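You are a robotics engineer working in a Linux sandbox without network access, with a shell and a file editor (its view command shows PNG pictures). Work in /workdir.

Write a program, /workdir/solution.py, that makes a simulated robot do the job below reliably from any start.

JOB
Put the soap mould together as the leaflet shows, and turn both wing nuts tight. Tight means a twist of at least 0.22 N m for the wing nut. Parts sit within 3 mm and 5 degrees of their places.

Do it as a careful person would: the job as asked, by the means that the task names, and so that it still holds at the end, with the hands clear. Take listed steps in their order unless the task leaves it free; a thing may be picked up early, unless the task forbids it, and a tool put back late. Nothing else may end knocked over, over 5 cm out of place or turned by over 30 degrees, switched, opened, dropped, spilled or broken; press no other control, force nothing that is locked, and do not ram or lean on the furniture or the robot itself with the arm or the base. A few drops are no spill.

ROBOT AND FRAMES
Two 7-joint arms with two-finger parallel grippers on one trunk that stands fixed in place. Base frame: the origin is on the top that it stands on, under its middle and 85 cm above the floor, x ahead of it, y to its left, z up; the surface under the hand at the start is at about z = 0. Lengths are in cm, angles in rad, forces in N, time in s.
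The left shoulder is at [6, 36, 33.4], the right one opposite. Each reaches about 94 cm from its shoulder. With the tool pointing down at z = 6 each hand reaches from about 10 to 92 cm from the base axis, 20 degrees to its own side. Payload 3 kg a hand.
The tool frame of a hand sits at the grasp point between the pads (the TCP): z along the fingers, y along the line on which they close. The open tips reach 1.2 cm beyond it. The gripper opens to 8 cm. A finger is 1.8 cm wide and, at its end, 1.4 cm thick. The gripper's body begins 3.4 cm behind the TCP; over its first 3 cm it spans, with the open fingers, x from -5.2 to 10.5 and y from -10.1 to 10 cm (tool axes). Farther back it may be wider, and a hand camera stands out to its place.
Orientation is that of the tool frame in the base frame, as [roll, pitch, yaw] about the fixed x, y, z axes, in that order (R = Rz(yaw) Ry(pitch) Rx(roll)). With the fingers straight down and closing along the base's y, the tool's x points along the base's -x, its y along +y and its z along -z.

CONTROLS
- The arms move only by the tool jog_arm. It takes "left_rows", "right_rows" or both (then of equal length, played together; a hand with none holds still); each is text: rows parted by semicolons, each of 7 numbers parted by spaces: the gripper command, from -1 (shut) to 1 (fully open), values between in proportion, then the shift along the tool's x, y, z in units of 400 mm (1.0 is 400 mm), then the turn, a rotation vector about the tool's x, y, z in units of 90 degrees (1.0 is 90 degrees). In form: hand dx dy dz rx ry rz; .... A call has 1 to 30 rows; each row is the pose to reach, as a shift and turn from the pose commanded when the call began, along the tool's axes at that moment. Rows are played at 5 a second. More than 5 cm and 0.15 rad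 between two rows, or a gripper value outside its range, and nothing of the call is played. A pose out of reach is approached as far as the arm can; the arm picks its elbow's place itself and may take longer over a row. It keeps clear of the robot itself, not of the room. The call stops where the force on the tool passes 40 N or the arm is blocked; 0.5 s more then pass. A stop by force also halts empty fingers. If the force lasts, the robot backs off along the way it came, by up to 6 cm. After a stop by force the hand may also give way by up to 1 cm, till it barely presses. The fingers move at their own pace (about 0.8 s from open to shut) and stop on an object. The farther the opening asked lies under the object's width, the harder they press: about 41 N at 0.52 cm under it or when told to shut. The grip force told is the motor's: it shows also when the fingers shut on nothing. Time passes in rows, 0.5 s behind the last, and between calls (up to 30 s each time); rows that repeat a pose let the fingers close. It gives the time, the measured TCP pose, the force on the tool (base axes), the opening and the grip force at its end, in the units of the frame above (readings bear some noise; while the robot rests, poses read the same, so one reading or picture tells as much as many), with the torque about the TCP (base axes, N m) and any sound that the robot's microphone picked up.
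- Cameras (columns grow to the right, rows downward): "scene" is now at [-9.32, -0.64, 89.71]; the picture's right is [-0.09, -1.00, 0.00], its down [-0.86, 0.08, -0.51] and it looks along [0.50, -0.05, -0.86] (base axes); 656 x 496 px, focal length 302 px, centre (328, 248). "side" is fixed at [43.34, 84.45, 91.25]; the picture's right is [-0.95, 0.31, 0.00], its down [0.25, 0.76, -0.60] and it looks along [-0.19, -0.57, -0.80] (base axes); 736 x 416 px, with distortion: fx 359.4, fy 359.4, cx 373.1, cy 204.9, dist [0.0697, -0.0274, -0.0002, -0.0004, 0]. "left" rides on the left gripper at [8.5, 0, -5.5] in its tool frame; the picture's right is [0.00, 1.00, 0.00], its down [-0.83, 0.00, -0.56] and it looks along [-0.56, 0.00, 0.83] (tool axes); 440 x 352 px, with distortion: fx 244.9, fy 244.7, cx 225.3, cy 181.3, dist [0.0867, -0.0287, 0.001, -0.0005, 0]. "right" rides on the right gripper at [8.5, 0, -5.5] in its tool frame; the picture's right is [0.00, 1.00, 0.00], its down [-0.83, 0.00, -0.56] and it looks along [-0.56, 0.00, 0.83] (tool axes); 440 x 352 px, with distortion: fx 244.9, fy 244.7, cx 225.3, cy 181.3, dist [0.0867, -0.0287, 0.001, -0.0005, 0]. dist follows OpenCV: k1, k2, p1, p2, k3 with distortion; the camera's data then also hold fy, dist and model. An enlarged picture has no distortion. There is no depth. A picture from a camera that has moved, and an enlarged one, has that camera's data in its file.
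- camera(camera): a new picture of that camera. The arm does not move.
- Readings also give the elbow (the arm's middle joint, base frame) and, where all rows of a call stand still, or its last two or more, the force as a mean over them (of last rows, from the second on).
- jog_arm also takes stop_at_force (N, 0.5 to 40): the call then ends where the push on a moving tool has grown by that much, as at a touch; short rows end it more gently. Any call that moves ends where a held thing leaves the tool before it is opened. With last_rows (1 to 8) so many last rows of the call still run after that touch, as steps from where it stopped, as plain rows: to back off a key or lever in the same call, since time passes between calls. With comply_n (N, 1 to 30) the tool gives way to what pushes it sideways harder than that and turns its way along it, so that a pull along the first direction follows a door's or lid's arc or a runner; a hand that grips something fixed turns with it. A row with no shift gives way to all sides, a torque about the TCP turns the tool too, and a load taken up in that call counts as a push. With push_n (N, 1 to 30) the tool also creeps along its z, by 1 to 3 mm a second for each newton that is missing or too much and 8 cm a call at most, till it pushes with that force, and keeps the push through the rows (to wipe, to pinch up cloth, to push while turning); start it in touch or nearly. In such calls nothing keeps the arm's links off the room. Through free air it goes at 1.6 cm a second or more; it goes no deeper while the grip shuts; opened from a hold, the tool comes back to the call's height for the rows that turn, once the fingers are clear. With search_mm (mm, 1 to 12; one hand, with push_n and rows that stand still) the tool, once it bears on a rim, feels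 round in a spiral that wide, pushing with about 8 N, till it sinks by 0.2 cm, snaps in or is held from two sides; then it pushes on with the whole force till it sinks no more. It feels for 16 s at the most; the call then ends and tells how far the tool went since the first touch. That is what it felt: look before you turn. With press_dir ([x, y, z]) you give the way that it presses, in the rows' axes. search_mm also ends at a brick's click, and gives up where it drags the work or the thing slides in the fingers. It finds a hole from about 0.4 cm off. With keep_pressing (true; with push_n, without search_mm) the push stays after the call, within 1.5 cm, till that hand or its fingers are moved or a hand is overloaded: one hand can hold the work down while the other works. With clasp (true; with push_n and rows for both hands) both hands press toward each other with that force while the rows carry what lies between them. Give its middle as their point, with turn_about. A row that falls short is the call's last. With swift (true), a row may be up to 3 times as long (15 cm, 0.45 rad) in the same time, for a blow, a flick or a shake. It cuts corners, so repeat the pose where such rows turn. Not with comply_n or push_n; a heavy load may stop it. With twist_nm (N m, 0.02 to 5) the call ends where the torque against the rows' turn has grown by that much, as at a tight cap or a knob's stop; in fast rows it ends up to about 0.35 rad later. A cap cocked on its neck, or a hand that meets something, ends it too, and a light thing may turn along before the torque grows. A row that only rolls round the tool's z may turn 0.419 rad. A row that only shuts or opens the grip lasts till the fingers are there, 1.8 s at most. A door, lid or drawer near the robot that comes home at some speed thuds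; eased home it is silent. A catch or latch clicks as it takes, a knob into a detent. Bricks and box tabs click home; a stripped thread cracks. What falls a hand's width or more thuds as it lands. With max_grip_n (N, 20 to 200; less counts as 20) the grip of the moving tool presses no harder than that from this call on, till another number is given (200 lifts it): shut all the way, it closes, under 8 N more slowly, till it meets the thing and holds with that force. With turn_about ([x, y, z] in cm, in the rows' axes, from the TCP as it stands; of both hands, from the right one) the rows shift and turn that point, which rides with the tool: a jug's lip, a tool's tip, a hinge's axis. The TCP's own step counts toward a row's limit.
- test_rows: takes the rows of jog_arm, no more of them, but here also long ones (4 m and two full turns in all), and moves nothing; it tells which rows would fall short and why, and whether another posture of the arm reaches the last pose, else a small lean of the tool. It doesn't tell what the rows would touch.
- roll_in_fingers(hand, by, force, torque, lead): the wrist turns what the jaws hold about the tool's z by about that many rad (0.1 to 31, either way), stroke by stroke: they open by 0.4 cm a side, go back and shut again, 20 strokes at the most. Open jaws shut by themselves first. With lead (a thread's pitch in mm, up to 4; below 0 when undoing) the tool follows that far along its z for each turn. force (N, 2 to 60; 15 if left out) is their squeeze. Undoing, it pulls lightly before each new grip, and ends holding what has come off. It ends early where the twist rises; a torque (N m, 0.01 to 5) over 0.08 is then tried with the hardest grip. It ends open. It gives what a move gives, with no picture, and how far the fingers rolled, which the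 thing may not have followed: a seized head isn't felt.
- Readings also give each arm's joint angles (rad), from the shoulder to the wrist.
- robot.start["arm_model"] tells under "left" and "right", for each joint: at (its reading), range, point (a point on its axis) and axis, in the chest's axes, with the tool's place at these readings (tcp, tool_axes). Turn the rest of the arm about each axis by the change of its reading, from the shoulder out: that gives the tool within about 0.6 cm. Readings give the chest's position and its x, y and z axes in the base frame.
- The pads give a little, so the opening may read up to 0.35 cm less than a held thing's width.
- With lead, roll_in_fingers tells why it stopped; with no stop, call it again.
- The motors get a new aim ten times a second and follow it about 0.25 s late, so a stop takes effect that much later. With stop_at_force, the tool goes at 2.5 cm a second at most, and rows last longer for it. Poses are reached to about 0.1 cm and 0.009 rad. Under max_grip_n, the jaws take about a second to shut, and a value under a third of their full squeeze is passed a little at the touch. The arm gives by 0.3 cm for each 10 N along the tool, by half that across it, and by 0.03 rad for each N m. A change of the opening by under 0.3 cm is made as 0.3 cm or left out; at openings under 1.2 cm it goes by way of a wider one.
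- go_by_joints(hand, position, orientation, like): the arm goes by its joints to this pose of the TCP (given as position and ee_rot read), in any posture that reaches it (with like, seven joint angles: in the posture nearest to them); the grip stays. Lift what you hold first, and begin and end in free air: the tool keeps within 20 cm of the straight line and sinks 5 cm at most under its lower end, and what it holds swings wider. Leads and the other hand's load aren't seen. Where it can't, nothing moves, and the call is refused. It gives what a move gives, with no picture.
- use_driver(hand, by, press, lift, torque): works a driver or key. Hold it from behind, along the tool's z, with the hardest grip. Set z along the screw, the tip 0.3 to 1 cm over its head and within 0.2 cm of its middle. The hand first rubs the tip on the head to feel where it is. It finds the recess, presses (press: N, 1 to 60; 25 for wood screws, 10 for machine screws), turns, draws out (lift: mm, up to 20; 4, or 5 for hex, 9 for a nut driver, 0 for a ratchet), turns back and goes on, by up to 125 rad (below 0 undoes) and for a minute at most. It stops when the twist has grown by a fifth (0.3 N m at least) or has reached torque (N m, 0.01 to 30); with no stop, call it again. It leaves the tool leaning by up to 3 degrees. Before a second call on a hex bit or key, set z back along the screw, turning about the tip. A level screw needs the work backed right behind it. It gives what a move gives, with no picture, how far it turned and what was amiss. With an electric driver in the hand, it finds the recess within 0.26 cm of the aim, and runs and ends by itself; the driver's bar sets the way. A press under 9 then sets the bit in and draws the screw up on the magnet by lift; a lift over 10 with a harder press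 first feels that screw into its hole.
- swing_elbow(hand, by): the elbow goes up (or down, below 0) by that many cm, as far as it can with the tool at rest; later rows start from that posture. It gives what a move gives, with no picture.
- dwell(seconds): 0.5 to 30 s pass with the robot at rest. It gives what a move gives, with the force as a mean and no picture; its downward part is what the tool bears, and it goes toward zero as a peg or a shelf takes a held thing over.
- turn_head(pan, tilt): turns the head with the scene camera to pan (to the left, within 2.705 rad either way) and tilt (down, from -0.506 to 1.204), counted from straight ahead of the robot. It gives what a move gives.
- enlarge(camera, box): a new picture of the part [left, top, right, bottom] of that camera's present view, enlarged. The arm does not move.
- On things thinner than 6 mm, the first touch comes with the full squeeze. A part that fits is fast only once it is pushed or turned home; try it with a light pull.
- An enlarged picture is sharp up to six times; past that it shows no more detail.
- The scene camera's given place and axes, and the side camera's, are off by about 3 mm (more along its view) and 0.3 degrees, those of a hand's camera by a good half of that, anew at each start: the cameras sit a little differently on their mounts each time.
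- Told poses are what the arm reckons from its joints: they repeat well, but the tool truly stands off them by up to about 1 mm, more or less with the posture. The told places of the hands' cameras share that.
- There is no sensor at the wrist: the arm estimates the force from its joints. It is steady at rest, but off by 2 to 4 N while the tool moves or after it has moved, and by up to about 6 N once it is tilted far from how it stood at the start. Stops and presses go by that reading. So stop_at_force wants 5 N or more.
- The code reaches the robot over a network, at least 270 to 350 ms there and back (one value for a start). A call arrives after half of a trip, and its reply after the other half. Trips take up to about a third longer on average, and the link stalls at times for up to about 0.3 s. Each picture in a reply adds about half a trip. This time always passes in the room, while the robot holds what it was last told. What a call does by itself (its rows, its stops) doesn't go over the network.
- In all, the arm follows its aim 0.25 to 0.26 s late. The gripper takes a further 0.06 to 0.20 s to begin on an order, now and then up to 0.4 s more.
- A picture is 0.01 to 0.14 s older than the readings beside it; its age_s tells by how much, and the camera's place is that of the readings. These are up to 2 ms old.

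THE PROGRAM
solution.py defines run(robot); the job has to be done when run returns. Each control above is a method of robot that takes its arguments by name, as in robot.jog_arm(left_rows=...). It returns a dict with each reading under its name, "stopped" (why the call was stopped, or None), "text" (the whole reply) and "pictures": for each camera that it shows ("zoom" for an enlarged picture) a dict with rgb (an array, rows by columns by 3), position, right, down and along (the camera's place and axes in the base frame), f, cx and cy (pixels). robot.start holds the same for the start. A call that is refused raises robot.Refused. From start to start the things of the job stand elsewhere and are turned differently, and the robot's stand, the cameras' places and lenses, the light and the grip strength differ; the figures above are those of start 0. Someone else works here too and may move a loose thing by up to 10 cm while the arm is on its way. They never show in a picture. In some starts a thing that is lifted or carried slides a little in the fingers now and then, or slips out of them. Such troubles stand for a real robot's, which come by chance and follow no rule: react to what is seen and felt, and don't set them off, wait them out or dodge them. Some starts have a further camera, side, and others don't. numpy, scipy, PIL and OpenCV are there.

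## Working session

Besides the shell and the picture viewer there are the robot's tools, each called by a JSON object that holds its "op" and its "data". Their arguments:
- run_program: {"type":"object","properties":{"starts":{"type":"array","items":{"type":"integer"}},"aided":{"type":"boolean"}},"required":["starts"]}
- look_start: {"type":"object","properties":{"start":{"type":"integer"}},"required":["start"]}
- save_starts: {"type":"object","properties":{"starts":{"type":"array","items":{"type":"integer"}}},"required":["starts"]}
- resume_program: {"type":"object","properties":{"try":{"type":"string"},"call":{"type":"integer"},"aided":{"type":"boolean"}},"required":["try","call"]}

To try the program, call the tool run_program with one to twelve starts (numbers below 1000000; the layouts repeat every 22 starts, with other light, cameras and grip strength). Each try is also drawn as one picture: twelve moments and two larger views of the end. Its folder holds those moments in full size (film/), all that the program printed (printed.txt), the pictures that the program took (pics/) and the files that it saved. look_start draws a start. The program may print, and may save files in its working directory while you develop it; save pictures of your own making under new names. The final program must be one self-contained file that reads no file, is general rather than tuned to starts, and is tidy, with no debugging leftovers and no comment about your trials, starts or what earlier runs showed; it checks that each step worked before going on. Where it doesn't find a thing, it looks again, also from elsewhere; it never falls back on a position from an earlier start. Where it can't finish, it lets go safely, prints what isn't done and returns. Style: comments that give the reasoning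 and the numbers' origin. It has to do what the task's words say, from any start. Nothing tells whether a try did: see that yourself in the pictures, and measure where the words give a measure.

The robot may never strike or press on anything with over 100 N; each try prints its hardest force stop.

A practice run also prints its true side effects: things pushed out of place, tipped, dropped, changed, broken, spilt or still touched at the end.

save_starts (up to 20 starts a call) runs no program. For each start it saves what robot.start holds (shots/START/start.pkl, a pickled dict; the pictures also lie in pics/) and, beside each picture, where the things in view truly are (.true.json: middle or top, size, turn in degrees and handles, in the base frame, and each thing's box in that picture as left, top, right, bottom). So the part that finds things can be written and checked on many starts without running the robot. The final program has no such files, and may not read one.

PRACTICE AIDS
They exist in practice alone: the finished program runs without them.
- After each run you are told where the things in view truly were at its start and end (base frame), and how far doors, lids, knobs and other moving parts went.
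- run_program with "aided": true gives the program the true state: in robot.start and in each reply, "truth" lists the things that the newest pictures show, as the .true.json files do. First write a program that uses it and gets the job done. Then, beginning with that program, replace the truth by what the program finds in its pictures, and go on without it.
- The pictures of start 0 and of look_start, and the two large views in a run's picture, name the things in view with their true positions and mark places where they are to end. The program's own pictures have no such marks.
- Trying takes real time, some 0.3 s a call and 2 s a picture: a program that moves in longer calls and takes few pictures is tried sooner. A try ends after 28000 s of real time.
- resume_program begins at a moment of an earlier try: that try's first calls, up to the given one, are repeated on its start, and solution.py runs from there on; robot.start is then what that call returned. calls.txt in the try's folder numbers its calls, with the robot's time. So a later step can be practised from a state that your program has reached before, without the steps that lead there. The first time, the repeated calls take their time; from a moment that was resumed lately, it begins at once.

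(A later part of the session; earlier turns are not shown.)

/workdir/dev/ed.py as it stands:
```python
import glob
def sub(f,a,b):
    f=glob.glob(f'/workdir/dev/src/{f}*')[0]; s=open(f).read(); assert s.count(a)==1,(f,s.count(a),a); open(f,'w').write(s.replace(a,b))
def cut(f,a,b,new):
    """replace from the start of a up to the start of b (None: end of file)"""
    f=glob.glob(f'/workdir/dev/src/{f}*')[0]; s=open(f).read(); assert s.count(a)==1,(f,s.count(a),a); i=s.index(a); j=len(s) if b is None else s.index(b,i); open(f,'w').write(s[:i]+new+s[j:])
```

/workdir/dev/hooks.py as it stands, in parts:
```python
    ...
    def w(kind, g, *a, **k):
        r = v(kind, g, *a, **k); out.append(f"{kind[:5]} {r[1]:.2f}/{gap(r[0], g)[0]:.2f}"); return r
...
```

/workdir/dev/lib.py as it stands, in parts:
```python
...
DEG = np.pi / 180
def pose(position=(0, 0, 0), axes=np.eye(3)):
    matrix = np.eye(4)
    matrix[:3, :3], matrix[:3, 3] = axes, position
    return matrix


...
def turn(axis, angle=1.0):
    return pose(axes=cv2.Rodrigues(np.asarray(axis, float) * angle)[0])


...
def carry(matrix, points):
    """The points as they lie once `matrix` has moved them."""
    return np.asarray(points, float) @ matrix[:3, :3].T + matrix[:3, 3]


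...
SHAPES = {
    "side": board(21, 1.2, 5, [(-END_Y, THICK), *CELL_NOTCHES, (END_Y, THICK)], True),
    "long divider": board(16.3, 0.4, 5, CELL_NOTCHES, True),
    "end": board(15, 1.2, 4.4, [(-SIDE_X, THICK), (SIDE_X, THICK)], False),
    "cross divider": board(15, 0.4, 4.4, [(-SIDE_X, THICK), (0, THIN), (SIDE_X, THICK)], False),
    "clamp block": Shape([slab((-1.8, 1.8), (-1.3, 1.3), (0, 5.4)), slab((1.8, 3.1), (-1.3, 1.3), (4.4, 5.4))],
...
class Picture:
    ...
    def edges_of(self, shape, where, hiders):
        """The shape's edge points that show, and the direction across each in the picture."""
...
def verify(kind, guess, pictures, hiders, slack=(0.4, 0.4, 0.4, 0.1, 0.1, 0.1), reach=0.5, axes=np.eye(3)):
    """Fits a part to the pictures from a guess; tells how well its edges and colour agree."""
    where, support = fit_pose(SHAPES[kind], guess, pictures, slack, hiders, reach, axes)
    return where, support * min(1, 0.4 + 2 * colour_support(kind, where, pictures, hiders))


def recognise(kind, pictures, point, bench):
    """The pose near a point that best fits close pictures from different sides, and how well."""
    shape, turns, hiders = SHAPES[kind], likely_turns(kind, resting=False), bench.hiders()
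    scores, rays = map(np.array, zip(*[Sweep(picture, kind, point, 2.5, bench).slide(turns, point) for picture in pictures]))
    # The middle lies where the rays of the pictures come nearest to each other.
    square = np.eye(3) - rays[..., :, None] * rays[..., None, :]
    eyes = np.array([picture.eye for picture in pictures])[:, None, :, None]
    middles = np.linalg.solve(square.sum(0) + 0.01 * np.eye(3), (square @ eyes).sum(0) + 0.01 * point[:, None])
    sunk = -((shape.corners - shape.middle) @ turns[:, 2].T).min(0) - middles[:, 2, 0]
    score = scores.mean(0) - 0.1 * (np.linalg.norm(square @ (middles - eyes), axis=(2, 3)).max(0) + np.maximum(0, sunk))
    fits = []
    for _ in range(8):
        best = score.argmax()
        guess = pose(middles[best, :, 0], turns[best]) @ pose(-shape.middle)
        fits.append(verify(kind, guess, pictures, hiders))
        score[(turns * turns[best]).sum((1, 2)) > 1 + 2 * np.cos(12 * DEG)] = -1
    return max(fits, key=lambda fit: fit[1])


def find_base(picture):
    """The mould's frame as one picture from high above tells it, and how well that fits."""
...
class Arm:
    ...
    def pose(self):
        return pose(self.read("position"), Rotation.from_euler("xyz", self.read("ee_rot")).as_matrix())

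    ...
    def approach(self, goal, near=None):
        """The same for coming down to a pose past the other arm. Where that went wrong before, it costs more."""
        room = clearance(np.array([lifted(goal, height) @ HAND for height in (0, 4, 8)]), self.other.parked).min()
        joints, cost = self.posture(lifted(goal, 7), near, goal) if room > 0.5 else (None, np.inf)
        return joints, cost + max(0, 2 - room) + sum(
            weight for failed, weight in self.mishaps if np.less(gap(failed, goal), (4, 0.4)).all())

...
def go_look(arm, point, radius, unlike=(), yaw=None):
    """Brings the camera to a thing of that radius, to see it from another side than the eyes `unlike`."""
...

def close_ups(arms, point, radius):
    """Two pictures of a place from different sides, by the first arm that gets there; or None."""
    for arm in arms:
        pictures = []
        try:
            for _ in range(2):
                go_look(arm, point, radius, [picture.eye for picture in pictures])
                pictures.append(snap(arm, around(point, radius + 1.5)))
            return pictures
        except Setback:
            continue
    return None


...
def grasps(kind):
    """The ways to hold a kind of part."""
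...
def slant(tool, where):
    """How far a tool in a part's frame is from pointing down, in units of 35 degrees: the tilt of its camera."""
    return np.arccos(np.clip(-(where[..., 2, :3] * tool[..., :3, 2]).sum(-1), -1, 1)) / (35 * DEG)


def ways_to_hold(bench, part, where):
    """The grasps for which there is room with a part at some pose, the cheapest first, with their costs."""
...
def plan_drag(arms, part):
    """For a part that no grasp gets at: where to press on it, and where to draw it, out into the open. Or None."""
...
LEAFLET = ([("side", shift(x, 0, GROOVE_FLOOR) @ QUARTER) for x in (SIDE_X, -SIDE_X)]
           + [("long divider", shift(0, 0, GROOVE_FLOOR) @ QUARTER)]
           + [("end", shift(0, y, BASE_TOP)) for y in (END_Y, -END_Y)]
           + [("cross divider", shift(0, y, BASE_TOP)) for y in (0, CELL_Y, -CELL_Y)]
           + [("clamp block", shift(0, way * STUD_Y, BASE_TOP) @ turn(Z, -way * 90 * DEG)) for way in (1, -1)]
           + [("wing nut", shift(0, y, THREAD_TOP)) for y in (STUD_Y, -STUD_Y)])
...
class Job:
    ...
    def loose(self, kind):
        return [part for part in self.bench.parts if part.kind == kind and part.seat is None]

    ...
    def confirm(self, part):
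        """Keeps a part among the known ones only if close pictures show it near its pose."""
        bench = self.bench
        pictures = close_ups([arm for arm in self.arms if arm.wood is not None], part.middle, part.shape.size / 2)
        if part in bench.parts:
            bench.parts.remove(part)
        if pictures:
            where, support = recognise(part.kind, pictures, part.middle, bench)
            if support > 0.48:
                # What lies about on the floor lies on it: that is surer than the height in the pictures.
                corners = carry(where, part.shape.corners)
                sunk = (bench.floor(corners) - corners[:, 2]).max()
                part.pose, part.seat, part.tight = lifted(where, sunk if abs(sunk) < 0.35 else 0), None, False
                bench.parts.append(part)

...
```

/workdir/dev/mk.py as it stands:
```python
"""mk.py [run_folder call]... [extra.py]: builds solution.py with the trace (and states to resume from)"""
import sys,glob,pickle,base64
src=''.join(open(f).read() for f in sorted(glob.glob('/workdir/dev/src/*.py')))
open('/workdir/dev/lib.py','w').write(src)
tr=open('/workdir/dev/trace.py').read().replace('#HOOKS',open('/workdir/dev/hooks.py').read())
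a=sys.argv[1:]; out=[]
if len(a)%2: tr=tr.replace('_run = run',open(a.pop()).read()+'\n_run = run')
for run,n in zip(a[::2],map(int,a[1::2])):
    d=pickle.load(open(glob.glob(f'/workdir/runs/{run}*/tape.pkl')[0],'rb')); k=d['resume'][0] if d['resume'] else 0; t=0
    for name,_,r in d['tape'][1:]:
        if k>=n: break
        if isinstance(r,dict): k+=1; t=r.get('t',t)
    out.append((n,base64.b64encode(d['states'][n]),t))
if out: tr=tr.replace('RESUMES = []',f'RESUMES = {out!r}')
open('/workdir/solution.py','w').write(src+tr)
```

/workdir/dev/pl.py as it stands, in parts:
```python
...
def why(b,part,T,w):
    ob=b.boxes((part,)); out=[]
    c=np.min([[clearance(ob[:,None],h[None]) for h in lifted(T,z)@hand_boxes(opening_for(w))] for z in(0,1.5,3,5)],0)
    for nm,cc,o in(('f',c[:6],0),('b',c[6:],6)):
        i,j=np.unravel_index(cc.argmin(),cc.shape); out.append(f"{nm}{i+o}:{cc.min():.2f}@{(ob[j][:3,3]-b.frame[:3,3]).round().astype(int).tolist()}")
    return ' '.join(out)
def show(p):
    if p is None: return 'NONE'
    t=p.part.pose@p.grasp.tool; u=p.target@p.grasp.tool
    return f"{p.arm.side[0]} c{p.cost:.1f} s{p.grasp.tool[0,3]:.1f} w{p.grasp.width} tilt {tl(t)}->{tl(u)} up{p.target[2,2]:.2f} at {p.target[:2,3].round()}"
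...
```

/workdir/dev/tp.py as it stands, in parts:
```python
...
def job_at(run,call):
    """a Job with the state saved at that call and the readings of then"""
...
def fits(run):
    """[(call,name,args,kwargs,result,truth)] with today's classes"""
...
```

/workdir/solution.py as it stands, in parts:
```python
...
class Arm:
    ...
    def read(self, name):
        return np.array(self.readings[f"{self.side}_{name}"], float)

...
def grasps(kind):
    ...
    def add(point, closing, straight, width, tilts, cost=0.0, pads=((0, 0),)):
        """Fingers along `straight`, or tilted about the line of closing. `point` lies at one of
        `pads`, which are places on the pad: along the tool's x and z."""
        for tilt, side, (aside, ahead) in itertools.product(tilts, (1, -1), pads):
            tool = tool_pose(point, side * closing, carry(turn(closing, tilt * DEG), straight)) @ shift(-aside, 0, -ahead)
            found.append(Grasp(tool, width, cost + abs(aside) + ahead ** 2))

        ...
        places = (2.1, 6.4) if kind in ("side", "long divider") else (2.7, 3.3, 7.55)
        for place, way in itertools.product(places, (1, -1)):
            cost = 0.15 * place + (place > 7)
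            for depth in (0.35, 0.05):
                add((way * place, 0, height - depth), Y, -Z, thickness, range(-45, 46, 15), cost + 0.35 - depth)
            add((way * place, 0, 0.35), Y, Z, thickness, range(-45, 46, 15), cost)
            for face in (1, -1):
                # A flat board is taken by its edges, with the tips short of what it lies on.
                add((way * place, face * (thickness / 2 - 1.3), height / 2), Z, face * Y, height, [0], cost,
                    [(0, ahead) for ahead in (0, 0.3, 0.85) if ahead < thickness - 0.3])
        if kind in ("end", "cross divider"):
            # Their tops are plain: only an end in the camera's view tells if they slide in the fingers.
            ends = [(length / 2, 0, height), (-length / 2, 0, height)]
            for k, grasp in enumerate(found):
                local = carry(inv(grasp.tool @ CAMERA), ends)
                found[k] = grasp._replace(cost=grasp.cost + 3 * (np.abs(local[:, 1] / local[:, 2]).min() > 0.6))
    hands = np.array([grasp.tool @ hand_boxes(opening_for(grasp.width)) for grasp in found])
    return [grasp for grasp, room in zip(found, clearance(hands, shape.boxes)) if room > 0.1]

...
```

View /tmp/a.png

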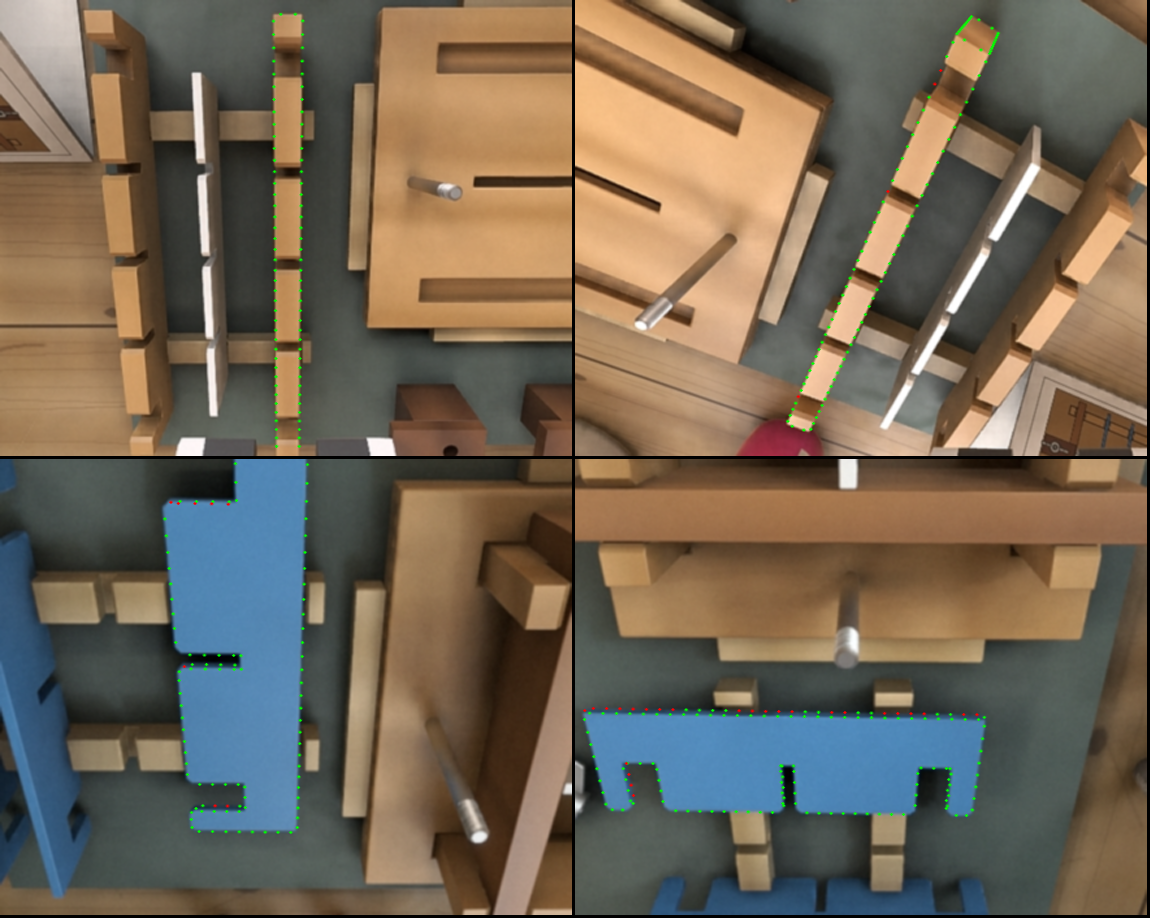

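```bash
cd /workdir && cat > /tmp/edit.py <<'E'
from ed import *
sub('35','''    return max(fits, key=lambda fit: fit[1])


def find_base''','''
    def evidence(fit):
        """Counts the edges that show: seen from above, a board's plain edge would pass for its notched one."""
        return (fit[1] - 0.35) * sum(len(picture.edges_of(shape, fit[0], hiders)[0]) for picture in pictures) ** 0.7

    best = max(fits, key=evidence)[0] @ pose(shape.middle)
    fits += [verify(kind, best @ turn(axis, np.pi) @ pose(-shape.middle), pictures, hiders) for axis in (X, Y)]
    return max(fits, key=evidence)


def find_base''')
sub('55','''def close_ups(arms, point, radius):
    """Two pictures of a place from different sides, by the first arm that gets there; or None."""''','''def close_ups(arms, point, radius, unlike=()):
    """Two pictures of a place from different sides, by the first arm that gets there; or None."""''')
sub('55','''go_look(arm, point, radius, [picture.eye for picture in pictures])''','''go_look(arm, point, radius, [*unlike, *(picture.eye for picture in pictures)])''')
sub('80','''        pictures = close_ups([arm for arm in self.arms if arm.wood is not None], part.middle, part.shape.size / 2)
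''','''        edgewise = carry(part.pose, [(x, 0, z) for x in (-12, 0, 12) for z in (-20, 25)]) if part.is_board else ()
        pictures = close_ups([arm for arm in self.arms if arm.wood is not None], part.middle, part.shape.size / 2, edgewise)
''')
E
PYTHONPATH=dev python /tmp/edit.py
cat > dev/r3.py <<'E'
from tp import *
for run in sys.argv[1:]:
    for f in fits(run):
        if f.name=='recognise':
            a=f.a; w,s=recognise(*a); w0,s0=f.r; sh=SHAPES[a[0]]
            d=np.linalg.norm(carry(w,sh.middle)-carry(w0,sh.middle)); ang=np.arccos(np.clip(w[:3,2]@w0[:3,2],-1,1))/DEG
            if d>.15 or ang>3 or abs(s-s0)>.03: print(run,f.n,a[0],f'{s0:.2f}->{s:.2f} d{d:.2f} a{ang:.0f}',w0[2,:3],w[2,:3])
E
dev/par dev/r3.py "030_start14 030_start0 030_start3" "030_start12 030_start20 030_start13"
cat > dev/r4.py <<'E'
from tp import *
from pl import show,why
job=job_at('030_start14',251); b=job.bench; q=job.loose('cross divider')[0]; seat=LEAFLET[7][1]
ways=ways_to_hold(b,q,q.pose); print(len(ways))
for g in grasps(q.kind):
    if slant(g.tool,q.pose)<1: T=q.pose@g.tool; print(g.tool[:3,3],why(b,q,T,g.width),[round(float(a.approach(T)[1]),1) for a in job.arms])
p=plan_drag(job.arms,q); print(show(p),p.target[:3,3]-q.pose[:3,3])
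E
dev/py dev/r4.py
```

```text
030_start14 51 side 0.87->0.79 d0.09 a180 [-0.    0.01 -1.  ] [-0.01 -0.    1.  ]
030_start3 448 wing nut 0.66->0.64 d0.03 a3 [-0.28  0.96 -0.03] [-0.29  0.96  0.02]
030_start3 472 wing nut 0.08->0.06 d1.25 a72 [0.53 0.59 0.61] [-0.89  0.01 -0.46]
0
[2.7 1.1 2.2] f0:0.03@[-5, -23, 1] b6:-0.17@[0, -9, 5] [0.0, inf]
[2.7 1.1 2.2] f3:0.03@[-5, -23, 1] b6:-0.17@[0, -9, 5] [0.0, inf]
[-2.7  1.1  2.2] f0:0.05@[2, -22, 1] b6:-2.29@[0, -11, 6] [0.0, 1.5]
[-2.7  1.1  2.2] f3:0.05@[2, -22, 1] b6:-2.29@[0, -11, 6] [0.0, 1.5]
[3.3 1.1 2.2] f0:0.03@[-5, -23, 1] b6:-0.17@[0, -9, 5] [0.0, inf]
[3.3 1.1 2.2] f3:0.03@[-5, -23, 1] b6:-0.17@[0, -9, 5] [0.0, inf]
[-3.3  1.1  2.2] f0:0.05@[2, -22, 1] b6:-1.69@[0, -11, 6] [0.0, 1.4]
[-3.3  1.1  2.2] f3:0.05@[2, -22, 1] b6:-1.69@[0, -11, 6] [0.0, 1.4]
[7.55 1.1  2.2 ] f3:0.36@[-12, -22, 2] b6:0.08@[0, -9, 5] [0.1, inf]
[7.55 1.1  2.2 ] f0:0.36@[-12, -22, 2] b6:0.08@[0, -9, 5] [0.1, inf]
[-7.55  1.1   2.2 ] f0:0.27@[0, 0, 1] b6:-0.15@[0, -9, 5] [0.0, 0.8]
[-7.55  1.1   2.2 ] f3:0.27@[0, 0, 1] b6:-0.15@[0, -9, 5] [0.0, 0.8]
l c-4.0 s-0.0 w0 tilt 0->0 up-0.00 at [ 39. -26.] [ 5.2 -3.  -2.3]
```

```bash
cd /workdir && cat > /tmp/edit.py <<'E'
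from ed import *
sub('60','''                add((way * place, face * (thickness / 2 - 1.3), height / 2), Z, face * Y, height, [0], cost,
                    [(0, ahead) for ahead in (0, 0.3, 0.85) if ahead < thickness - 0.3])
''','''                add((way * place, face * (thickness / 2 - 1.3), height / 2), Z, face * Y, height, [0], cost,
                    [(0, ahead) for ahead in (0, 0.3, 0.85) if ahead < thickness - 0.3])
''')
E
PYTHONPATH=dev python /tmp/edit.py; python dev/mk.py && python -c "
import ast;ast.parse(open('solution.py').read())" && python -m pyflakes solution.py 2>/dev/null | head
```

```text
(no output)
```

{"op": "run_program", "data": {"starts": [0,1,12,16,17,5], "aided": true}}

```text
start 0: the program ran to its end; ended at 1173 s after 546 calls; force stops 0; side effects: none; picture: runs/031_start0/film.png
truly, at the start (base frame, cm): mould side middle [28.3, 28.8, 3.7], turned 0.0 degrees; mould side middle [28.3, 21.0, 3.7], turned 0.0 degrees; long divider middle [28.3, 24.9, 3.7], turned 0.0 degrees; mould end middle [30.3, -13.7, 3.4], turned 0.0 degrees; mould end middle [30.3, -17.0, 3.4], turned 0.0 degrees; cross divider middle [30.3, -19.9, 3.4], turned 0.0 degrees; cross divider middle [30.3, -22.6, 3.4], turned 0.0 degrees; cross divider middle [30.3, -25.3, 3.4], turned 0.0 degrees; clamp block middle [18.1, 13.1, 3.6], turned -90.0 degrees; clamp block middle [18.1, 5.1, 3.6], turned -90.0 degrees; wing nut middle [15.4, -6.0, 1.7], turned 129.0 degrees; wing nut middle [17.0, -14.3, 1.7], turned -103.0 degrees; sprayer pump handle middle [58.0, 7.0, 24.1], slid to 0.0 (shut 0.0, open 9.0); shutter crank middle [65.1, -23.0, 38.4], turned to 0.0 degrees (shut 0.0, open 360.0); stain spray trigger middle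 [45.3, 20.3, 18.3], turned to -0.0 degrees (shut 0.0, open 18.0); battery charger plug middle [70.7, -19.0, 14.0], turned -90.0 degrees
truly, at the end (base frame, cm): mould side middle [26.0, 3.1, 4.6], turned 90.0 degrees; mould side middle [37.6, 3.1, 4.6], turned -90.0 degrees; long divider middle [31.8, 3.1, 4.6], turned -90.0 degrees; mould end middle [31.8, 11.9, 4.9], turned 180.0 degrees; mould end middle [31.7, -5.7, 4.9], turned 0.0 degrees; cross divider middle [31.9, 3.1, 4.9], turned -1.0 degrees; cross divider middle [31.9, 7.3, 4.9], turned 180.0 degrees; cross divider middle [31.8, -1.2, 4.9], turned 180.0 degrees; clamp block middle [31.8, 13.8, 5.4], turned 90.0 degrees; clamp block middle [31.8, -7.6, 5.4], turned -90.0 degrees; wing nut middle [31.8, -8.3, 9.1], turned -163.0 degrees; wing nut middle [31.8, 14.5, 9.1], turned -135.0 degrees; detergent pump middle [59.1, 78.0, 22.9], slid to -0.0 (shut 0.0, open 1.3); softener pump middle [59.0, 64.0, 22.9], slid to -0.0 (shut 0.0, open 1.3); water pitcher middle [23.6, 79.0, 8.5], turned -125.0 degrees; soap mould leaflet middle [42.4, 52.8, 13.3], turned -90.0 degrees
truly, parts that move: sprayer pump handle slides from 0 (shut) to 90 (open) mm: 0 at the start, 0 to 0 on the way, 0 at the end; shutter crank turns from 0 (shut) to 360 (open) degrees: 0 at the start, 0 to 0 on the way, 0 at the end; stain spray trigger turns from 0 (shut) to 18 (open) degrees: -0 at the start, -0 to -0 on the way, -0 at the end; soap flaker crank turns from 0 (shut) to 360 (open) degrees: 0 at the start, 0 to 0 on the way, 0 at the end; grater drum turns from 0 (shut) to 360 (open) degrees: 0 at the start, 0 to 0 on the way, 0 at the end; flake drawer slides from 0 (shut) to 80 (open) mm: 0 at the start, 0 to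 0 on the way, 0 at the end; softener pump slides from 0 (shut) to 13 (open) mm: -0 at the start, -0 to -0 on the way, -0 at the end; detergent pump slides from 0 (shut) to 13 (open) mm: -0 at the start, -0 to -0 on the way, -0 at the end
Setback: the wing nut is no longer where it was
Setback: the wing nut is no longer where it was
Setback: the left arm was stopped on its way: stopped (left hand): the held thing left the tool; the commanded pose is now the measured one
The mould is together and both wing nuts are tight.
calls 546 t 1172.9 cpu 246

start 1: the program ran to its end; ended at 4853 s after 2179 calls; force stops 1, the hardest at 40 N; side effects: none; picture: runs/031_start1/film.png
truly, at the start (base frame, cm): mould side middle [33.3, 23.8, 3.7], turned 0.0 degrees; mould side middle [33.3, 16.0, 3.7], turned 0.0 degrees; long divider middle [33.3, 19.9, 3.7], turned 0.0 degrees; mould end middle [25.0, -30.9, 3.1], turned -88.0 degrees; mould end middle [35.3, -22.0, 3.4], turned 0.0 degrees; cross divider middle [35.3, -24.9, 3.4], turned 0.0 degrees; cross divider middle [35.3, -27.6, 3.4], turned 0.0 degrees; cross divider middle [35.3, -30.3, 3.4], turned 0.0 degrees; clamp block middle [23.1, 8.2, 3.6], turned -90.0 degrees; clamp block middle [23.6, -9.2, 3.6], turned -35.0 degrees; wing nut middle [42.8, -17.9, 1.7], turned -23.0 degrees; wing nut middle [24.8, -16.6, 1.7], turned 2.0 degrees; sprayer pump handle middle [63.0, 2.0, 24.1], slid to 0.0 (shut 0.0, open 9.0); stain spray trigger middle [50.3, 15.3, 18.3], turned to -0.0 degrees (shut 0.0, open 18.0); pressure sprayer middle [63.0, 1.3, 10.5], turned 90.0 degrees; grater drum middle [38.0, -43.0, 13.5], turned to 0.0 degrees (shut 0.0, open 360.0)
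truly, at the end (base frame, cm): mould side middle [31.0, -1.9, 4.6], turned 90.0 degrees; mould side middle [42.6, -1.9, 4.6], turned -90.0 degrees; long divider middle [36.8, -1.9, 4.6], turned -90.0 degrees; mould end middle [36.7, -10.8, 4.9], turned 0.0 degrees; mould end middle [36.8, 6.9, 4.9], turned 180.0 degrees; cross divider middle [36.8, -1.9, 4.9], turned 0.0 degrees; cross divider middle [36.8, 2.3, 4.9], turned 0.0 degrees; cross divider middle [36.7, -6.1, 4.9], turned 180.0 degrees; clamp block middle [36.8, -12.6, 5.4], turned -91.0 degrees; clamp block middle [36.8, 8.8, 5.4], turned 90.0 degrees; wing nut middle [36.8, 9.5, 9.1], turned -42.0 degrees; water pitcher middle [28.6, 74.0, 8.5], turned -125.0 degrees; hand-crank washer lid middle [52.8, 100.0, 24.0], turned to -0.0 degrees (shut 0.0, open 100.0); detergent pump middle [64.0, 73.0, 22.9], slid to -0.0 (shut 0.0, open 1.3); softener pump middle [64.0, 59.0, 22.9], slid to -0.0 (shut 0.0, open 1.3); grater drum middle [38.0, -43.0, 13.5], turned to 0.0 degrees (shut 0.0, open 360.0)
truly, parts that move: sprayer pump handle slides from 0 (shut) to 90 (open) mm: 0 at the start, 0 to 0 on the way, 0 at the end; stain spray trigger turns from 0 (shut) to 18 (open) degrees: -0 at the start, -0 to -0 on the way, -0 at the end; grater drum turns from 0 (shut) to 360 (open) degrees: 0 at the start, 0 to 0 on the way, 0 at the end; soap flaker crank turns from 0 (shut) to 360 (open) degrees: 0 at the start, 0 to 0 on the way, 0 at the end; flake drawer slides from 0 (shut) to 80 (open) mm: 0 at the start, 0 to 0 on the way, 0 at the end; softener pump slides from 0 (shut) to 13 (open) mm: -0 at the start, -0 to -0 on the way, -0 at the end; detergent pump slides from 0 (shut) to 13 (open) mm: -0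 at the start, -0 to -0 on the way, -0 at the end; hand-crank washer lid turns from 0 (shut) to 100 (open) degrees: -0 at the start, -0 to -0 on the way, -0 at the end
Setback: the wing nut is no longer where it was
Setback: the wing nut is not in the fingers
Setback: the wing nut is no longer where it was
Setback: the left arm has no clear way
Setback: the wing nut is not in the fingers
Setback: the wing nut lies where no hand gets at it
Setback: the wing nut lies where no hand gets at it
Setback: no wing nut is to be seen
Setback: no wing nut is to be seen
Setback: no wing nut is to be seen
Setback: no wing nut is to be seen
Setback: no wing nut is to be seen
Setback: the wing nut lies where no hand gets at it
Setback: no wing nut is to be seen
Setback: no wing nut is to be seen
Setback: the wing nut lies where no hand gets at it
Setback: the wing nut lies where no hand gets at it
Setback: no wing nut is to be seen
Setback: no wing nut is to be seen
Setback: no wing nut is to be seen
Setback: no wing nut is to be seen
Setback: the wing nut lies where no hand gets at it
Setback: no wing nut is to be seen
Setback: no wing nut is to be seen
Setback: no wing nut is to be seen
Setback: no wing nut is to be seen
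Setback: no wing nut is to be seen
Setback: no wing nut is to be seen
Setback: no wing nut is to be seen
Not done: the wing nut is not in
calls 2173 t 4852.7 cpu 1201

start 12: the program ran to its end; ended at 1697 s after 622 calls; force stops 0; side effects: none; picture: runs/031_start12/film.png
truly, at the start (base frame, cm): mould side middle [28.3, 23.8, 3.7], turned 0.0 degrees; mould side middle [28.3, 16.0, 3.7], turned 0.0 degrees; long divider middle [28.3, 19.9, 3.7], turned 0.0 degrees; mould end middle [19.5, -24.5, 3.1], turned 87.0 degrees; mould end middle [30.3, -22.0, 3.4], turned 0.0 degrees; cross divider middle [30.3, -24.9, 3.4], turned 0.0 degrees; cross divider middle [30.3, -27.6, 3.4], turned 0.0 degrees; cross divider middle [30.3, -30.3, 3.4], turned 0.0 degrees; clamp block middle [18.1, 8.2, 3.6], turned -90.0 degrees; clamp block middle [18.1, 0.2, 3.6], turned -90.0 degrees; wing nut middle [20.9, -12.6, 1.7], turned -71.0 degrees; wing nut middle [15.2, -13.4, 1.7], turned 158.0 degrees; sprayer pump handle middle [58.0, 2.0, 24.1], slid to 0.0 (shut 0.0, open 9.0); stain spray trigger middle [45.3, 15.3, 18.3], turned to -0.0 degrees (shut 0.0, open 18.0); sprayer trigger button middle [58.0, -3.8, 21.0], slid to -0.0 (shut 0.0, open 0.4); stain spray middle [48.5, 15.8, 11.8], turned -170.0 degrees
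truly, at the end (base frame, cm): mould side middle [26.0, -1.9, 4.6], turned -90.0 degrees; mould side middle [37.6, -1.9, 4.6], turned -90.0 degrees; long divider middle [31.8, -1.9, 4.6], turned -90.0 degrees; mould end middle [31.8, -10.7, 4.9], turned 0.0 degrees; mould end middle [31.8, 7.0, 4.9], turned -180.0 degrees; cross divider middle [31.8, -1.9, 4.9], turned 0.0 degrees; cross divider middle [31.8, 2.3, 4.9], turned 0.0 degrees; cross divider middle [31.8, -6.1, 4.9], turned -180.0 degrees; clamp block middle [31.8, 8.8, 5.4], turned 90.0 degrees; clamp block middle [31.9, -12.6, 5.4], turned -91.0 degrees; wing nut middle [28.7, -13.1, 3.5], turned 126.0 degrees; wing nut middle [31.8, 9.6, 9.1], turned 109.0 degrees; detergent pump middle [59.0, 73.0, 22.9], slid to -0.0 (shut 0.0, open 1.3); hand-crank washer lid middle [47.8, 100.0, 24.0], turned to -0.0 degrees (shut 0.0, open 100.0); water pitcher middle [23.6, 74.0, 8.5], turned -125.0 degrees; softener pump middle [59.0, 59.0, 22.9], slid to -0.0 (shut 0.0, open 1.3)
truly, parts that move: sprayer pump handle slides from 0 (shut) to 90 (open) mm: 0 at the start, 0 to 0 on the way, 0 at the end; stain spray trigger turns from 0 (shut) to 18 (open) degrees: -0 at the start, -0 to -0 on the way, -0 at the end; sprayer trigger button slides from 0 (shut) to 4 (open) mm: -0 at the start, -0 to -0 on the way, -0 at the end; shutter crank turns from 0 (shut) to 360 (open) degrees: 0 at the start, 0 to 0 on the way, 0 at the end; soap flaker crank turns from 0 (shut) to 360 (open) degrees: 0 at the start, 0 to 0 on the way, 0 at the end; softener pump slides from 0 (shut) to 13 (open) mm: -0 at the start, -0 to -0 on the way, -0 at the end; detergent pump slides from 0 (shut) to 13 (open) mm: -0 at the start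, -0 to -0 on the way, -0 at the end; hand-crank washer lid turns from 0 (shut) to 100 (open) degrees: -0 at the start, -0 to -0 on the way, -0 at the end
Setback: the wing nut is no longer where it was
Setback: the wing nut is no longer where it was
Setback: the wing nut is not in the fingers
Setback: the wing nut is not in the fingers
Setback: the wing nut lies where no hand gets at it
Setback: the wing nut lies where no hand gets at it
Setback: the wing nut lies where no hand gets at it
Setback: the wing nut lies where no hand gets at it
Setback: the wing nut lies where no hand gets at it
Setback: the wing nut lies where no hand gets at it
Setback: the wing nut lies where no hand gets at it
Setback: the wing nut lies where no hand gets at it
Setback: the wing nut lies where no hand gets at it
Setback: the wing nut lies where no hand gets at it
Setback: the wing nut lies where no hand gets at it
Setback: the wing nut lies where no hand gets at it
Setback: the wing nut lies where no hand gets at it
Setback: the wing nut lies where no hand gets at it
Setback: the wing nut lies where no hand gets at it
Setback: the wing nut lies where no hand gets at it
Setback: the wing nut lies where no hand gets at it
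Setback: the wing nut lies where no hand gets at it
Setback: the wing nut lies where no hand gets at it
Not done: the wing nut is not in
calls 622 t 1697.0 cpu 713

start 16: the program ran to its end; ended at 3598 s after 1794 calls; force stops 0; side effects: none; picture: runs/031_start16/film.png
truly, at the start (base frame, cm): mould side middle [28.3, 28.8, 3.7], turned 0.0 degrees; mould side middle [28.3, 21.0, 3.7], turned 0.0 degrees; long divider middle [28.3, 24.9, 3.7], turned 0.0 degrees; mould end middle [30.3, -13.7, 3.4], turned 0.0 degrees; mould end middle [30.3, -17.0, 3.4], turned 0.0 degrees; cross divider middle [30.3, -19.9, 3.4], turned 0.0 degrees; cross divider middle [30.3, -22.6, 3.4], turned 0.0 degrees; cross divider middle [30.3, -25.3, 3.4], turned 0.0 degrees; clamp block middle [18.1, 13.2, 3.6], turned -90.0 degrees; clamp block middle [18.1, 5.2, 3.6], turned -90.0 degrees; wing nut middle [14.5, -7.6, 1.0], turned 82.0 degrees; wing nut middle [18.9, -27.0, 1.7], turned -15.0 degrees; stain spray trigger middle [45.3, 20.3, 18.3], turned to -0.0 degrees (shut 0.0, open 18.0); shutter crank middle [65.1, -23.0, 38.4], turned to 0.0 degrees (shut 0.0, open 360.0); stain spray middle [48.5, 20.8, 11.8], turned -170.0 degrees; sprayer pump handle middle [58.0, 7.0, 24.1], slid to 0.0 (shut 0.0, open 9.0)
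truly, at the end (base frame, cm): mould side middle [25.8, 3.2, 4.6], turned 90.0 degrees; mould side middle [37.5, 3.1, 4.6], turned -90.0 degrees; long divider middle [31.7, 3.1, 4.6], turned -90.0 degrees; mould end middle [31.7, 12.0, 4.9], turned 180.0 degrees; mould end middle [31.6, -5.7, 4.9], turned 0.0 degrees; cross divider middle [31.6, 3.1, 4.9], turned 0.0 degrees; cross divider middle [31.6, 7.3, 4.9], turned 180.0 degrees; cross divider middle [31.6, -1.1, 4.9], turned 180.0 degrees; clamp block middle [31.7, 13.9, 5.4], turned 90.0 degrees; clamp block middle [31.6, -7.6, 5.4], turned -90.0 degrees; wing nut middle [31.8, 14.6, 9.1], turned 167.0 degrees; wing nut middle [31.6, -8.2, 9.7], turned -61.0 degrees; detergent pump middle [59.0, 78.0, 22.9], slid to -0.0 (shut 0.0, open 1.3); softener pump middle [59.0, 64.0, 22.9], slid to -0.0 (shut 0.0, open 1.3); water pitcher middle [23.6, 79.0, 8.5], turned -125.0 degrees; hand-crank washer lid middle [47.8, 105.0, 24.0], turned to -0.0 degrees (shut 0.0, open 100.0)
truly, parts that move: stain spray trigger turns from 0 (shut) to 18 (open) degrees: -0 at the start, -0 to -0 on the way, -0 at the end; shutter crank turns from 0 (shut) to 360 (open) degrees: 0 at the start, 0 to 0 on the way, 0 at the end; sprayer pump handle slides from 0 (shut) to 90 (open) mm: 0 at the start, 0 to 0 on the way, 0 at the end; sprayer trigger button slides from 0 (shut) to 4 (open) mm: -0 at the start, -0 to -0 on the way, -0 at the end; soap flaker crank turns from 0 (shut) to 360 (open) degrees: 0 at the start, 0 to 0 on the way, 0 at the end; flake drawer slides from 0 (shut) to 80 (open) mm: 0 at the start, 0 to 0 on the way, 0 at the end; softener pump slides from 0 (shut) to 13 (open) mm: -0 at the start, -0 to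 -0 on the way, -0 at the end; detergent pump slides from 0 (shut) to 13 (open) mm: -0 at the start, -0 to -0 on the way, -0 at the end
Setback: the wing nut lies where no hand gets at it
Setback: the wing nut was not found by the fingers
Setback: the wing nut is not in the fingers
Setback: no wing nut is to be seen
Setback: no wing nut is to be seen
Setback: no wing nut is to be seen
Setback: no wing nut is to be seen
Setback: no wing nut is to be seen
Setback: no wing nut is to be seen
Setback: no wing nut is to be seen
Setback: no wing nut is to be seen
Setback: no wing nut is to be seen
Setback: no wing nut is to be seen
Setback: no wing nut is to be seen
Setback: no wing nut is to be seen
Setback: no wing nut is to be seen
Setback: no wing nut is to be seen
Setback: no wing nut is to be seen
Setback: no wing nut is to be seen
Setback: no wing nut is to be seen
Setback: no wing nut is to be seen
Setback: no wing nut is to be seen
Setback: no wing nut is to be seen
Not done: the wing nut is not in
calls 1794 t 3598.1 cpu 696

start 17: the program ran to its end; ended at 1130 s after 548 calls; force stops 0; side effects: none; picture: runs/031_start17/film.png
truly, at the start (base frame, cm): mould side middle [33.3, 23.8, 3.7], turned 0.0 degrees; mould side middle [33.3, 16.0, 3.7], turned 0.0 degrees; long divider middle [33.3, 19.9, 3.7], turned 0.0 degrees; mould end middle [35.3, -18.7, 3.4], turned 0.0 degrees; mould end middle [35.3, -22.0, 3.4], turned 0.0 degrees; cross divider middle [35.3, -24.9, 3.4], turned 0.0 degrees; cross divider middle [35.3, -27.6, 3.4], turned 0.0 degrees; cross divider middle [35.3, -30.3, 3.4], turned 0.0 degrees; clamp block middle [23.1, 8.1, 3.6], turned -90.0 degrees; clamp block middle [23.1, 0.1, 3.6], turned -90.0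 degrees; wing nut middle [19.1, -7.7, 0.8], turned 5.0 degrees; wing nut middle [19.2, -21.5, 1.0], turned -93.0 degrees; stain spray trigger middle [50.3, 15.3, 18.3], turned to -0.0 degrees (shut 0.0, open 18.0); sprayer pump handle middle [63.0, 2.0, 24.1], slid to 0.0 (shut 0.0, open 9.0); stain spray middle [53.5, 15.8, 11.8], turned -170.0 degrees; grater drum middle [38.0, -43.0, 13.5], turned to 0.0 degrees (shut 0.0, open 360.0)
truly, at the end (base frame, cm): mould side middle [30.9, -1.8, 4.6], turned 90.0 degrees; mould side middle [42.5, -1.9, 4.6], turned -90.0 degrees; long divider middle [36.7, -1.8, 4.6], turned -90.0 degrees; mould end middle [36.8, 7.0, 4.9], turned 180.0 degrees; mould end middle [36.6, -10.7, 4.9], turned 0.0 degrees; cross divider middle [36.7, -1.8, 4.9], turned -1.0 degrees; cross divider middle [36.6, 2.4, 4.9], turned 0.0 degrees; cross divider middle [36.7, -6.1, 4.9], turned 180.0 degrees; clamp block middle [36.8, 8.9, 5.4], turned 90.0 degrees; clamp block middle [36.8, -12.6, 5.4], turned -91.0 degrees; wing nut middle [36.8, 9.6, 9.1], turned 161.0 degrees; wing nut middle [36.7, -13.2, 9.1], turned 163.0 degrees; water pitcher middle [28.6, 74.0, 8.5], turned -125.0 degrees; hand-crank washer lid middle [52.8, 100.0, 24.0], turned to -0.0 degrees (shut 0.0, open 100.0); detergent pump middle [64.0, 73.0, 22.9], slid to -0.0 (shut 0.0, open 1.3); softener pump middle [64.0, 59.0, 22.9], slid to -0.0 (shut 0.0, open 1.3)
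truly, parts that move: stain spray trigger turns from 0 (shut) to 18 (open) degrees: -0 at the start, -0 to -0 on the way, -0 at the end; sprayer pump handle slides from 0 (shut) to 90 (open) mm: 0 at the start, 0 to 0 on the way, 0 at the end; grater drum turns from 0 (shut) to 360 (open) degrees: 0 at the start, 0 to 0 on the way, 0 at the end; shutter crank turns from 0 (shut) to 360 (open) degrees: 0 at the start, 0 to 0 on the way, 0 at the end; sprayer trigger button slides from 0 (shut) to 4 (open) mm: -0 at the start, -0 to -0 on the way, -0 at the end; soap flaker crank turns from 0 (shut) to 360 (open) degrees: 0 at the start, 0 to 0 on the way, 0 at the end; softener pump slides from 0 (shut) to 13 (open) mm: -0 at the start, -0 to -0 on the way, -0 at the end; hand-crank washer lid turns from 0 (shut) to 100 (open) degrees: -0 at the start, -0 to -0 on the way, -0 at the end
The mould is together and both wing nuts are tight.
calls 548 t 1130.2 cpu 165

start 5: the program ran to its end; ended at 1342 s after 610 calls; force stops 1, the hardest at 40 N; side effects: none; picture: runs/031_start5/film.png
truly, at the start (base frame, cm): mould side middle [33.3, 23.8, 3.7], turned 0.0 degrees; mould side middle [33.3, 16.0, 3.7], turned 0.0 degrees; long divider middle [33.3, 19.9, 3.7], turned 0.0 degrees; mould end middle [35.3, -18.7, 3.4], turned 0.0 degrees; mould end middle [35.3, -22.0, 3.4], turned 0.0 degrees; cross divider middle [35.3, -24.9, 3.4], turned 0.0 degrees; cross divider middle [35.3, -27.6, 3.4], turned 0.0 degrees; cross divider middle [35.3, -30.3, 3.4], turned 0.0 degrees; clamp block middle [23.1, 8.2, 3.6], turned -90.0 degrees; clamp block middle [23.1, 0.2, 3.6], turned -90.0 degrees; wing nut middle [19.0, -25.4, 0.8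], turned 171.0 degrees; wing nut middle [23.9, -10.0, 1.7], turned -8.0 degrees; stain spray trigger middle [50.3, 15.3, 18.3], turned to -0.0 degrees (shut 0.0, open 18.0); sprayer pump handle middle [63.0, 2.0, 24.1], slid to 0.0 (shut 0.0, open 9.0); shutter crank middle [70.1, -28.0, 38.4], turned to 0.0 degrees (shut 0.0, open 360.0); stain spray middle [53.5, 15.8, 11.8], turned -170.0 degrees
truly, at the end (base frame, cm): mould side middle [30.9, -1.8, 4.6], turned 90.0 degrees; mould side middle [42.6, -1.9, 4.6], turned -90.0 degrees; long divider middle [36.7, -1.9, 4.6], turned -90.0 degrees; mould end middle [36.9, 7.0, 4.9], turned 180.0 degrees; mould end middle [36.7, -10.7, 4.9], turned 0.0 degrees; cross divider middle [36.8, -1.9, 4.9], turned 0.0 degrees; cross divider middle [36.8, 2.3, 4.9], turned 0.0 degrees; cross divider middle [36.8, -6.1, 4.9], turned 179.0 degrees; clamp block middle [36.8, 8.9, 5.4], turned 90.0 degrees; clamp block middle [36.7, -12.6, 5.4], turned -91.0 degrees; wing nut middle [36.6, -13.2, 9.1], turned -48.0 degrees; wing nut middle [36.8, 9.6, 9.1], turned 164.0 degrees; water pitcher middle [28.6, 74.0, 8.5], turned -125.0 degrees; hand-crank washer lid middle [52.8, 100.0, 24.0], turned to -0.0 degrees (shut 0.0, open 100.0); washer crank middle [33.9, 100.0, 6.8], turned to -0.0 degrees (shut 0.0, open 360.0); grater drum middle [38.0, -43.0, 13.5], turned to 0.0 degrees (shut 0.0, open 360.0)
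truly, parts that move: stain spray trigger turns from 0 (shut) to 18 (open) degrees: -0 at the start, -0 to -0 on the way, -0 at the end; sprayer pump handle slides from 0 (shut) to 90 (open) mm: 0 at the start, 0 to 0 on the way, 0 at the end; shutter crank turns from 0 (shut) to 360 (open) degrees: 0 at the start, 0 to 0 on the way, 0 at the end; sprayer trigger button slides from 0 (shut) to 4 (open) mm: -0 at the start, -0 to -0 on the way, -0 at the end; soap flaker crank turns from 0 (shut) to 360 (open) degrees: 0 at the start, 0 to 0 on the way, 0 at the end; flake drawer slides from 0 (shut) to 80 (open) mm: 0 at the start, 0 to 0 on the way, 0 at the end; hand-crank washer lid turns from 0 (shut) to 100 (open) degrees: -0 at the start, -0 to -0 on the way, -0 at the end; washer crank turns from 0 (shut) to 360 (open) degrees: -0 at the start, -0 to -0 on the way, -0 at the end
Setback: the wing nut is no longer where it was
Setback: the wing nut is not in the fingers
The mould is together and both wing nuts are tight.
calls 609 t 1341.9 cpu 287
```

```bash
cd /workdir; cat >> dev/hooks.py <<'E'
_print = print
def print(*a):
    if not str(a[0]).startswith('Setback'): _print(*a)
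E
sed -i 's/INSPECT|SETBACK|take |/INSPECT|SETBACK|take |drag [lr]|/' dev/lg
W=175 dev/lg 031_start16 245 560 | sed 's/wing nut/nut/g; s/  */ /g' | grep -v "spin\|torque" | head -30
```

```text
 264 454.7 drag left nut c-0.4 at[-0.1 2.19 1.72] w0.00 tilt -15->-15 from [-18.39 -10.8 0.83] r[79.8 -0.6 82.6] to [-19.88 -13.4 0.83] r[79.8 -0.6 82.6]
 281 520.3 recognise -> 0.73 [-19.52 -12.69 0.78] r[ 90.3 -15.9 82.2] 1.2s
 281 520.3 take left nut c17.1 at[0.18 0.63 1.39] w4.05 tilt 10->10 from [-19.52 -12.69 0.85] r[ 90.3 -15.9 82.2] to [ -9.48 -21.9 1.75] r[ 90. -16. -149.9]
 290 566.1 set_down [ -9.48 -21.9 1.75] r[ 90. -16. -149.9]
 302 588.3 recognise -> 0.69 [ -9.48 -22.14 1.52] r[ 88.8 -16.3 -147.8] 1.3s
 302 588.3 take left nut c9.1 at[0.21 0.73 1.78] w4.05 tilt -29->60 from [ -9.48 -22.14 1.75] r[ 88.8 -16.3 -147.8] to [ 0. 11.45 8.7 ] r[ 0. 0. -150.]
 324 650.8 tighten STATE nut
 401 814.9 recover SETBACK the nut lies where no hand gets at it
 407 835.4 recognise -> 0.57 [-12.86 -29.23 1.45] r[ 85.5 -13.2 -14.1] 1.2s
 407 835.4 take left nut c17.2 at[0.18 0.62 1.97] w4.05 tilt -24->-20 from [-12.86 -29.23 1.74] r[ 85.5 -13.2 -14.1] to [-13.52 -20.1 1.75] r[ 90. -16. 30.1]
 421 894.0 set_down [-13.52 -20.1 1.75] r[ 90. -16. 30.1]
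 432 911.1 recognise -> 0.69 [-13.47 -20.2 1.58] r[ 88.2 -16.3 29.8] 1.1s
 432 911.1 take left nut c7.3 at[0.21 0.73 1.78] w4.05 tilt 28->-60 from [-13.47 -20.2 1.75] r[ 88.2 -16.3 29.8] to [ 0. -11.45 8.7 ] r[ 0. 0. -120.]
 437 919.2 recover SETBACK the nut was not found by the fingers
 442 925.2 recognise -> 0.67 [-13.56 -20.2 1.57] r[ 88.6 -16. 29.6] 1.1s
 442 925.2 take left nut c7.5 at[0.21 0.73 1.78] w4.05 tilt -29->60 from [-13.56 -20.2 1.75] r[ 88.6 -16. 29.6] to [ 0. -11.45 8.7 ] r[ 0. 0. -120.]
 460 959.9 recover SETBACK the nut is not in the fingers
 466 969.0 recognise -> 0.19 [ -0.05 -13.92 5.36] r[97.7 16.7 2.2] 1.1s
 477 988.7 recognise -> 0.16 [ 14.9 -11.34 2.33] r[116.8 -48.4 145.9] 1.1s
 481 996.3 recognise -> 0.00 [-1.49 -1.36 1.23] r[ 90.3 -19.2 -75. ] 1.2s
 485 1002.5 recognise -> 0.12 [9.05 5.74 4.87] r[164.8 -17. 98.7] 1.1s
 495 1022.1 recognise -> 0.03 [ 13.32 -25.88 6.52] r[-132.6 -21.2 91.8] 1.1s
 502 1037.0 recognise -> 0.10 [ -1.11 -54.37 2.33] r[ 103.2 -73. -104.9] 1.0s
 506 1043.2 recognise -> 0.10 [ 16.15 -52.97 4.43] r[104.7 13.5 1.5] 1.1s
 517 1064.1 recognise -> 0.10 [ 1.56 -17.39 1.75] r[ 82.2 77.6 172.8] 1.1s
 527 1081.0 recover SETBACK no nut is to be seen
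 536 1099.7 recognise -> 0.43 [ 0.38 -4.53 8.57] r[ 93.4 -68.4 -3.9] 1.1s
 547 1121.3 recognise -> 0.11 [ -0.83 -56. 1.48] r[ 68.6 41.6 165.5] 1.2s
 551 1127.6 recognise -> 0.13 [ 16.22 -53.02 4.45] r[103.9 12.7 2. ] 1.2s
 555 1134.3 recognise -> 0.11 [ 19.87 -54.92 3.37] r[ 14.1 79.8 -166. ] 1.1s
```

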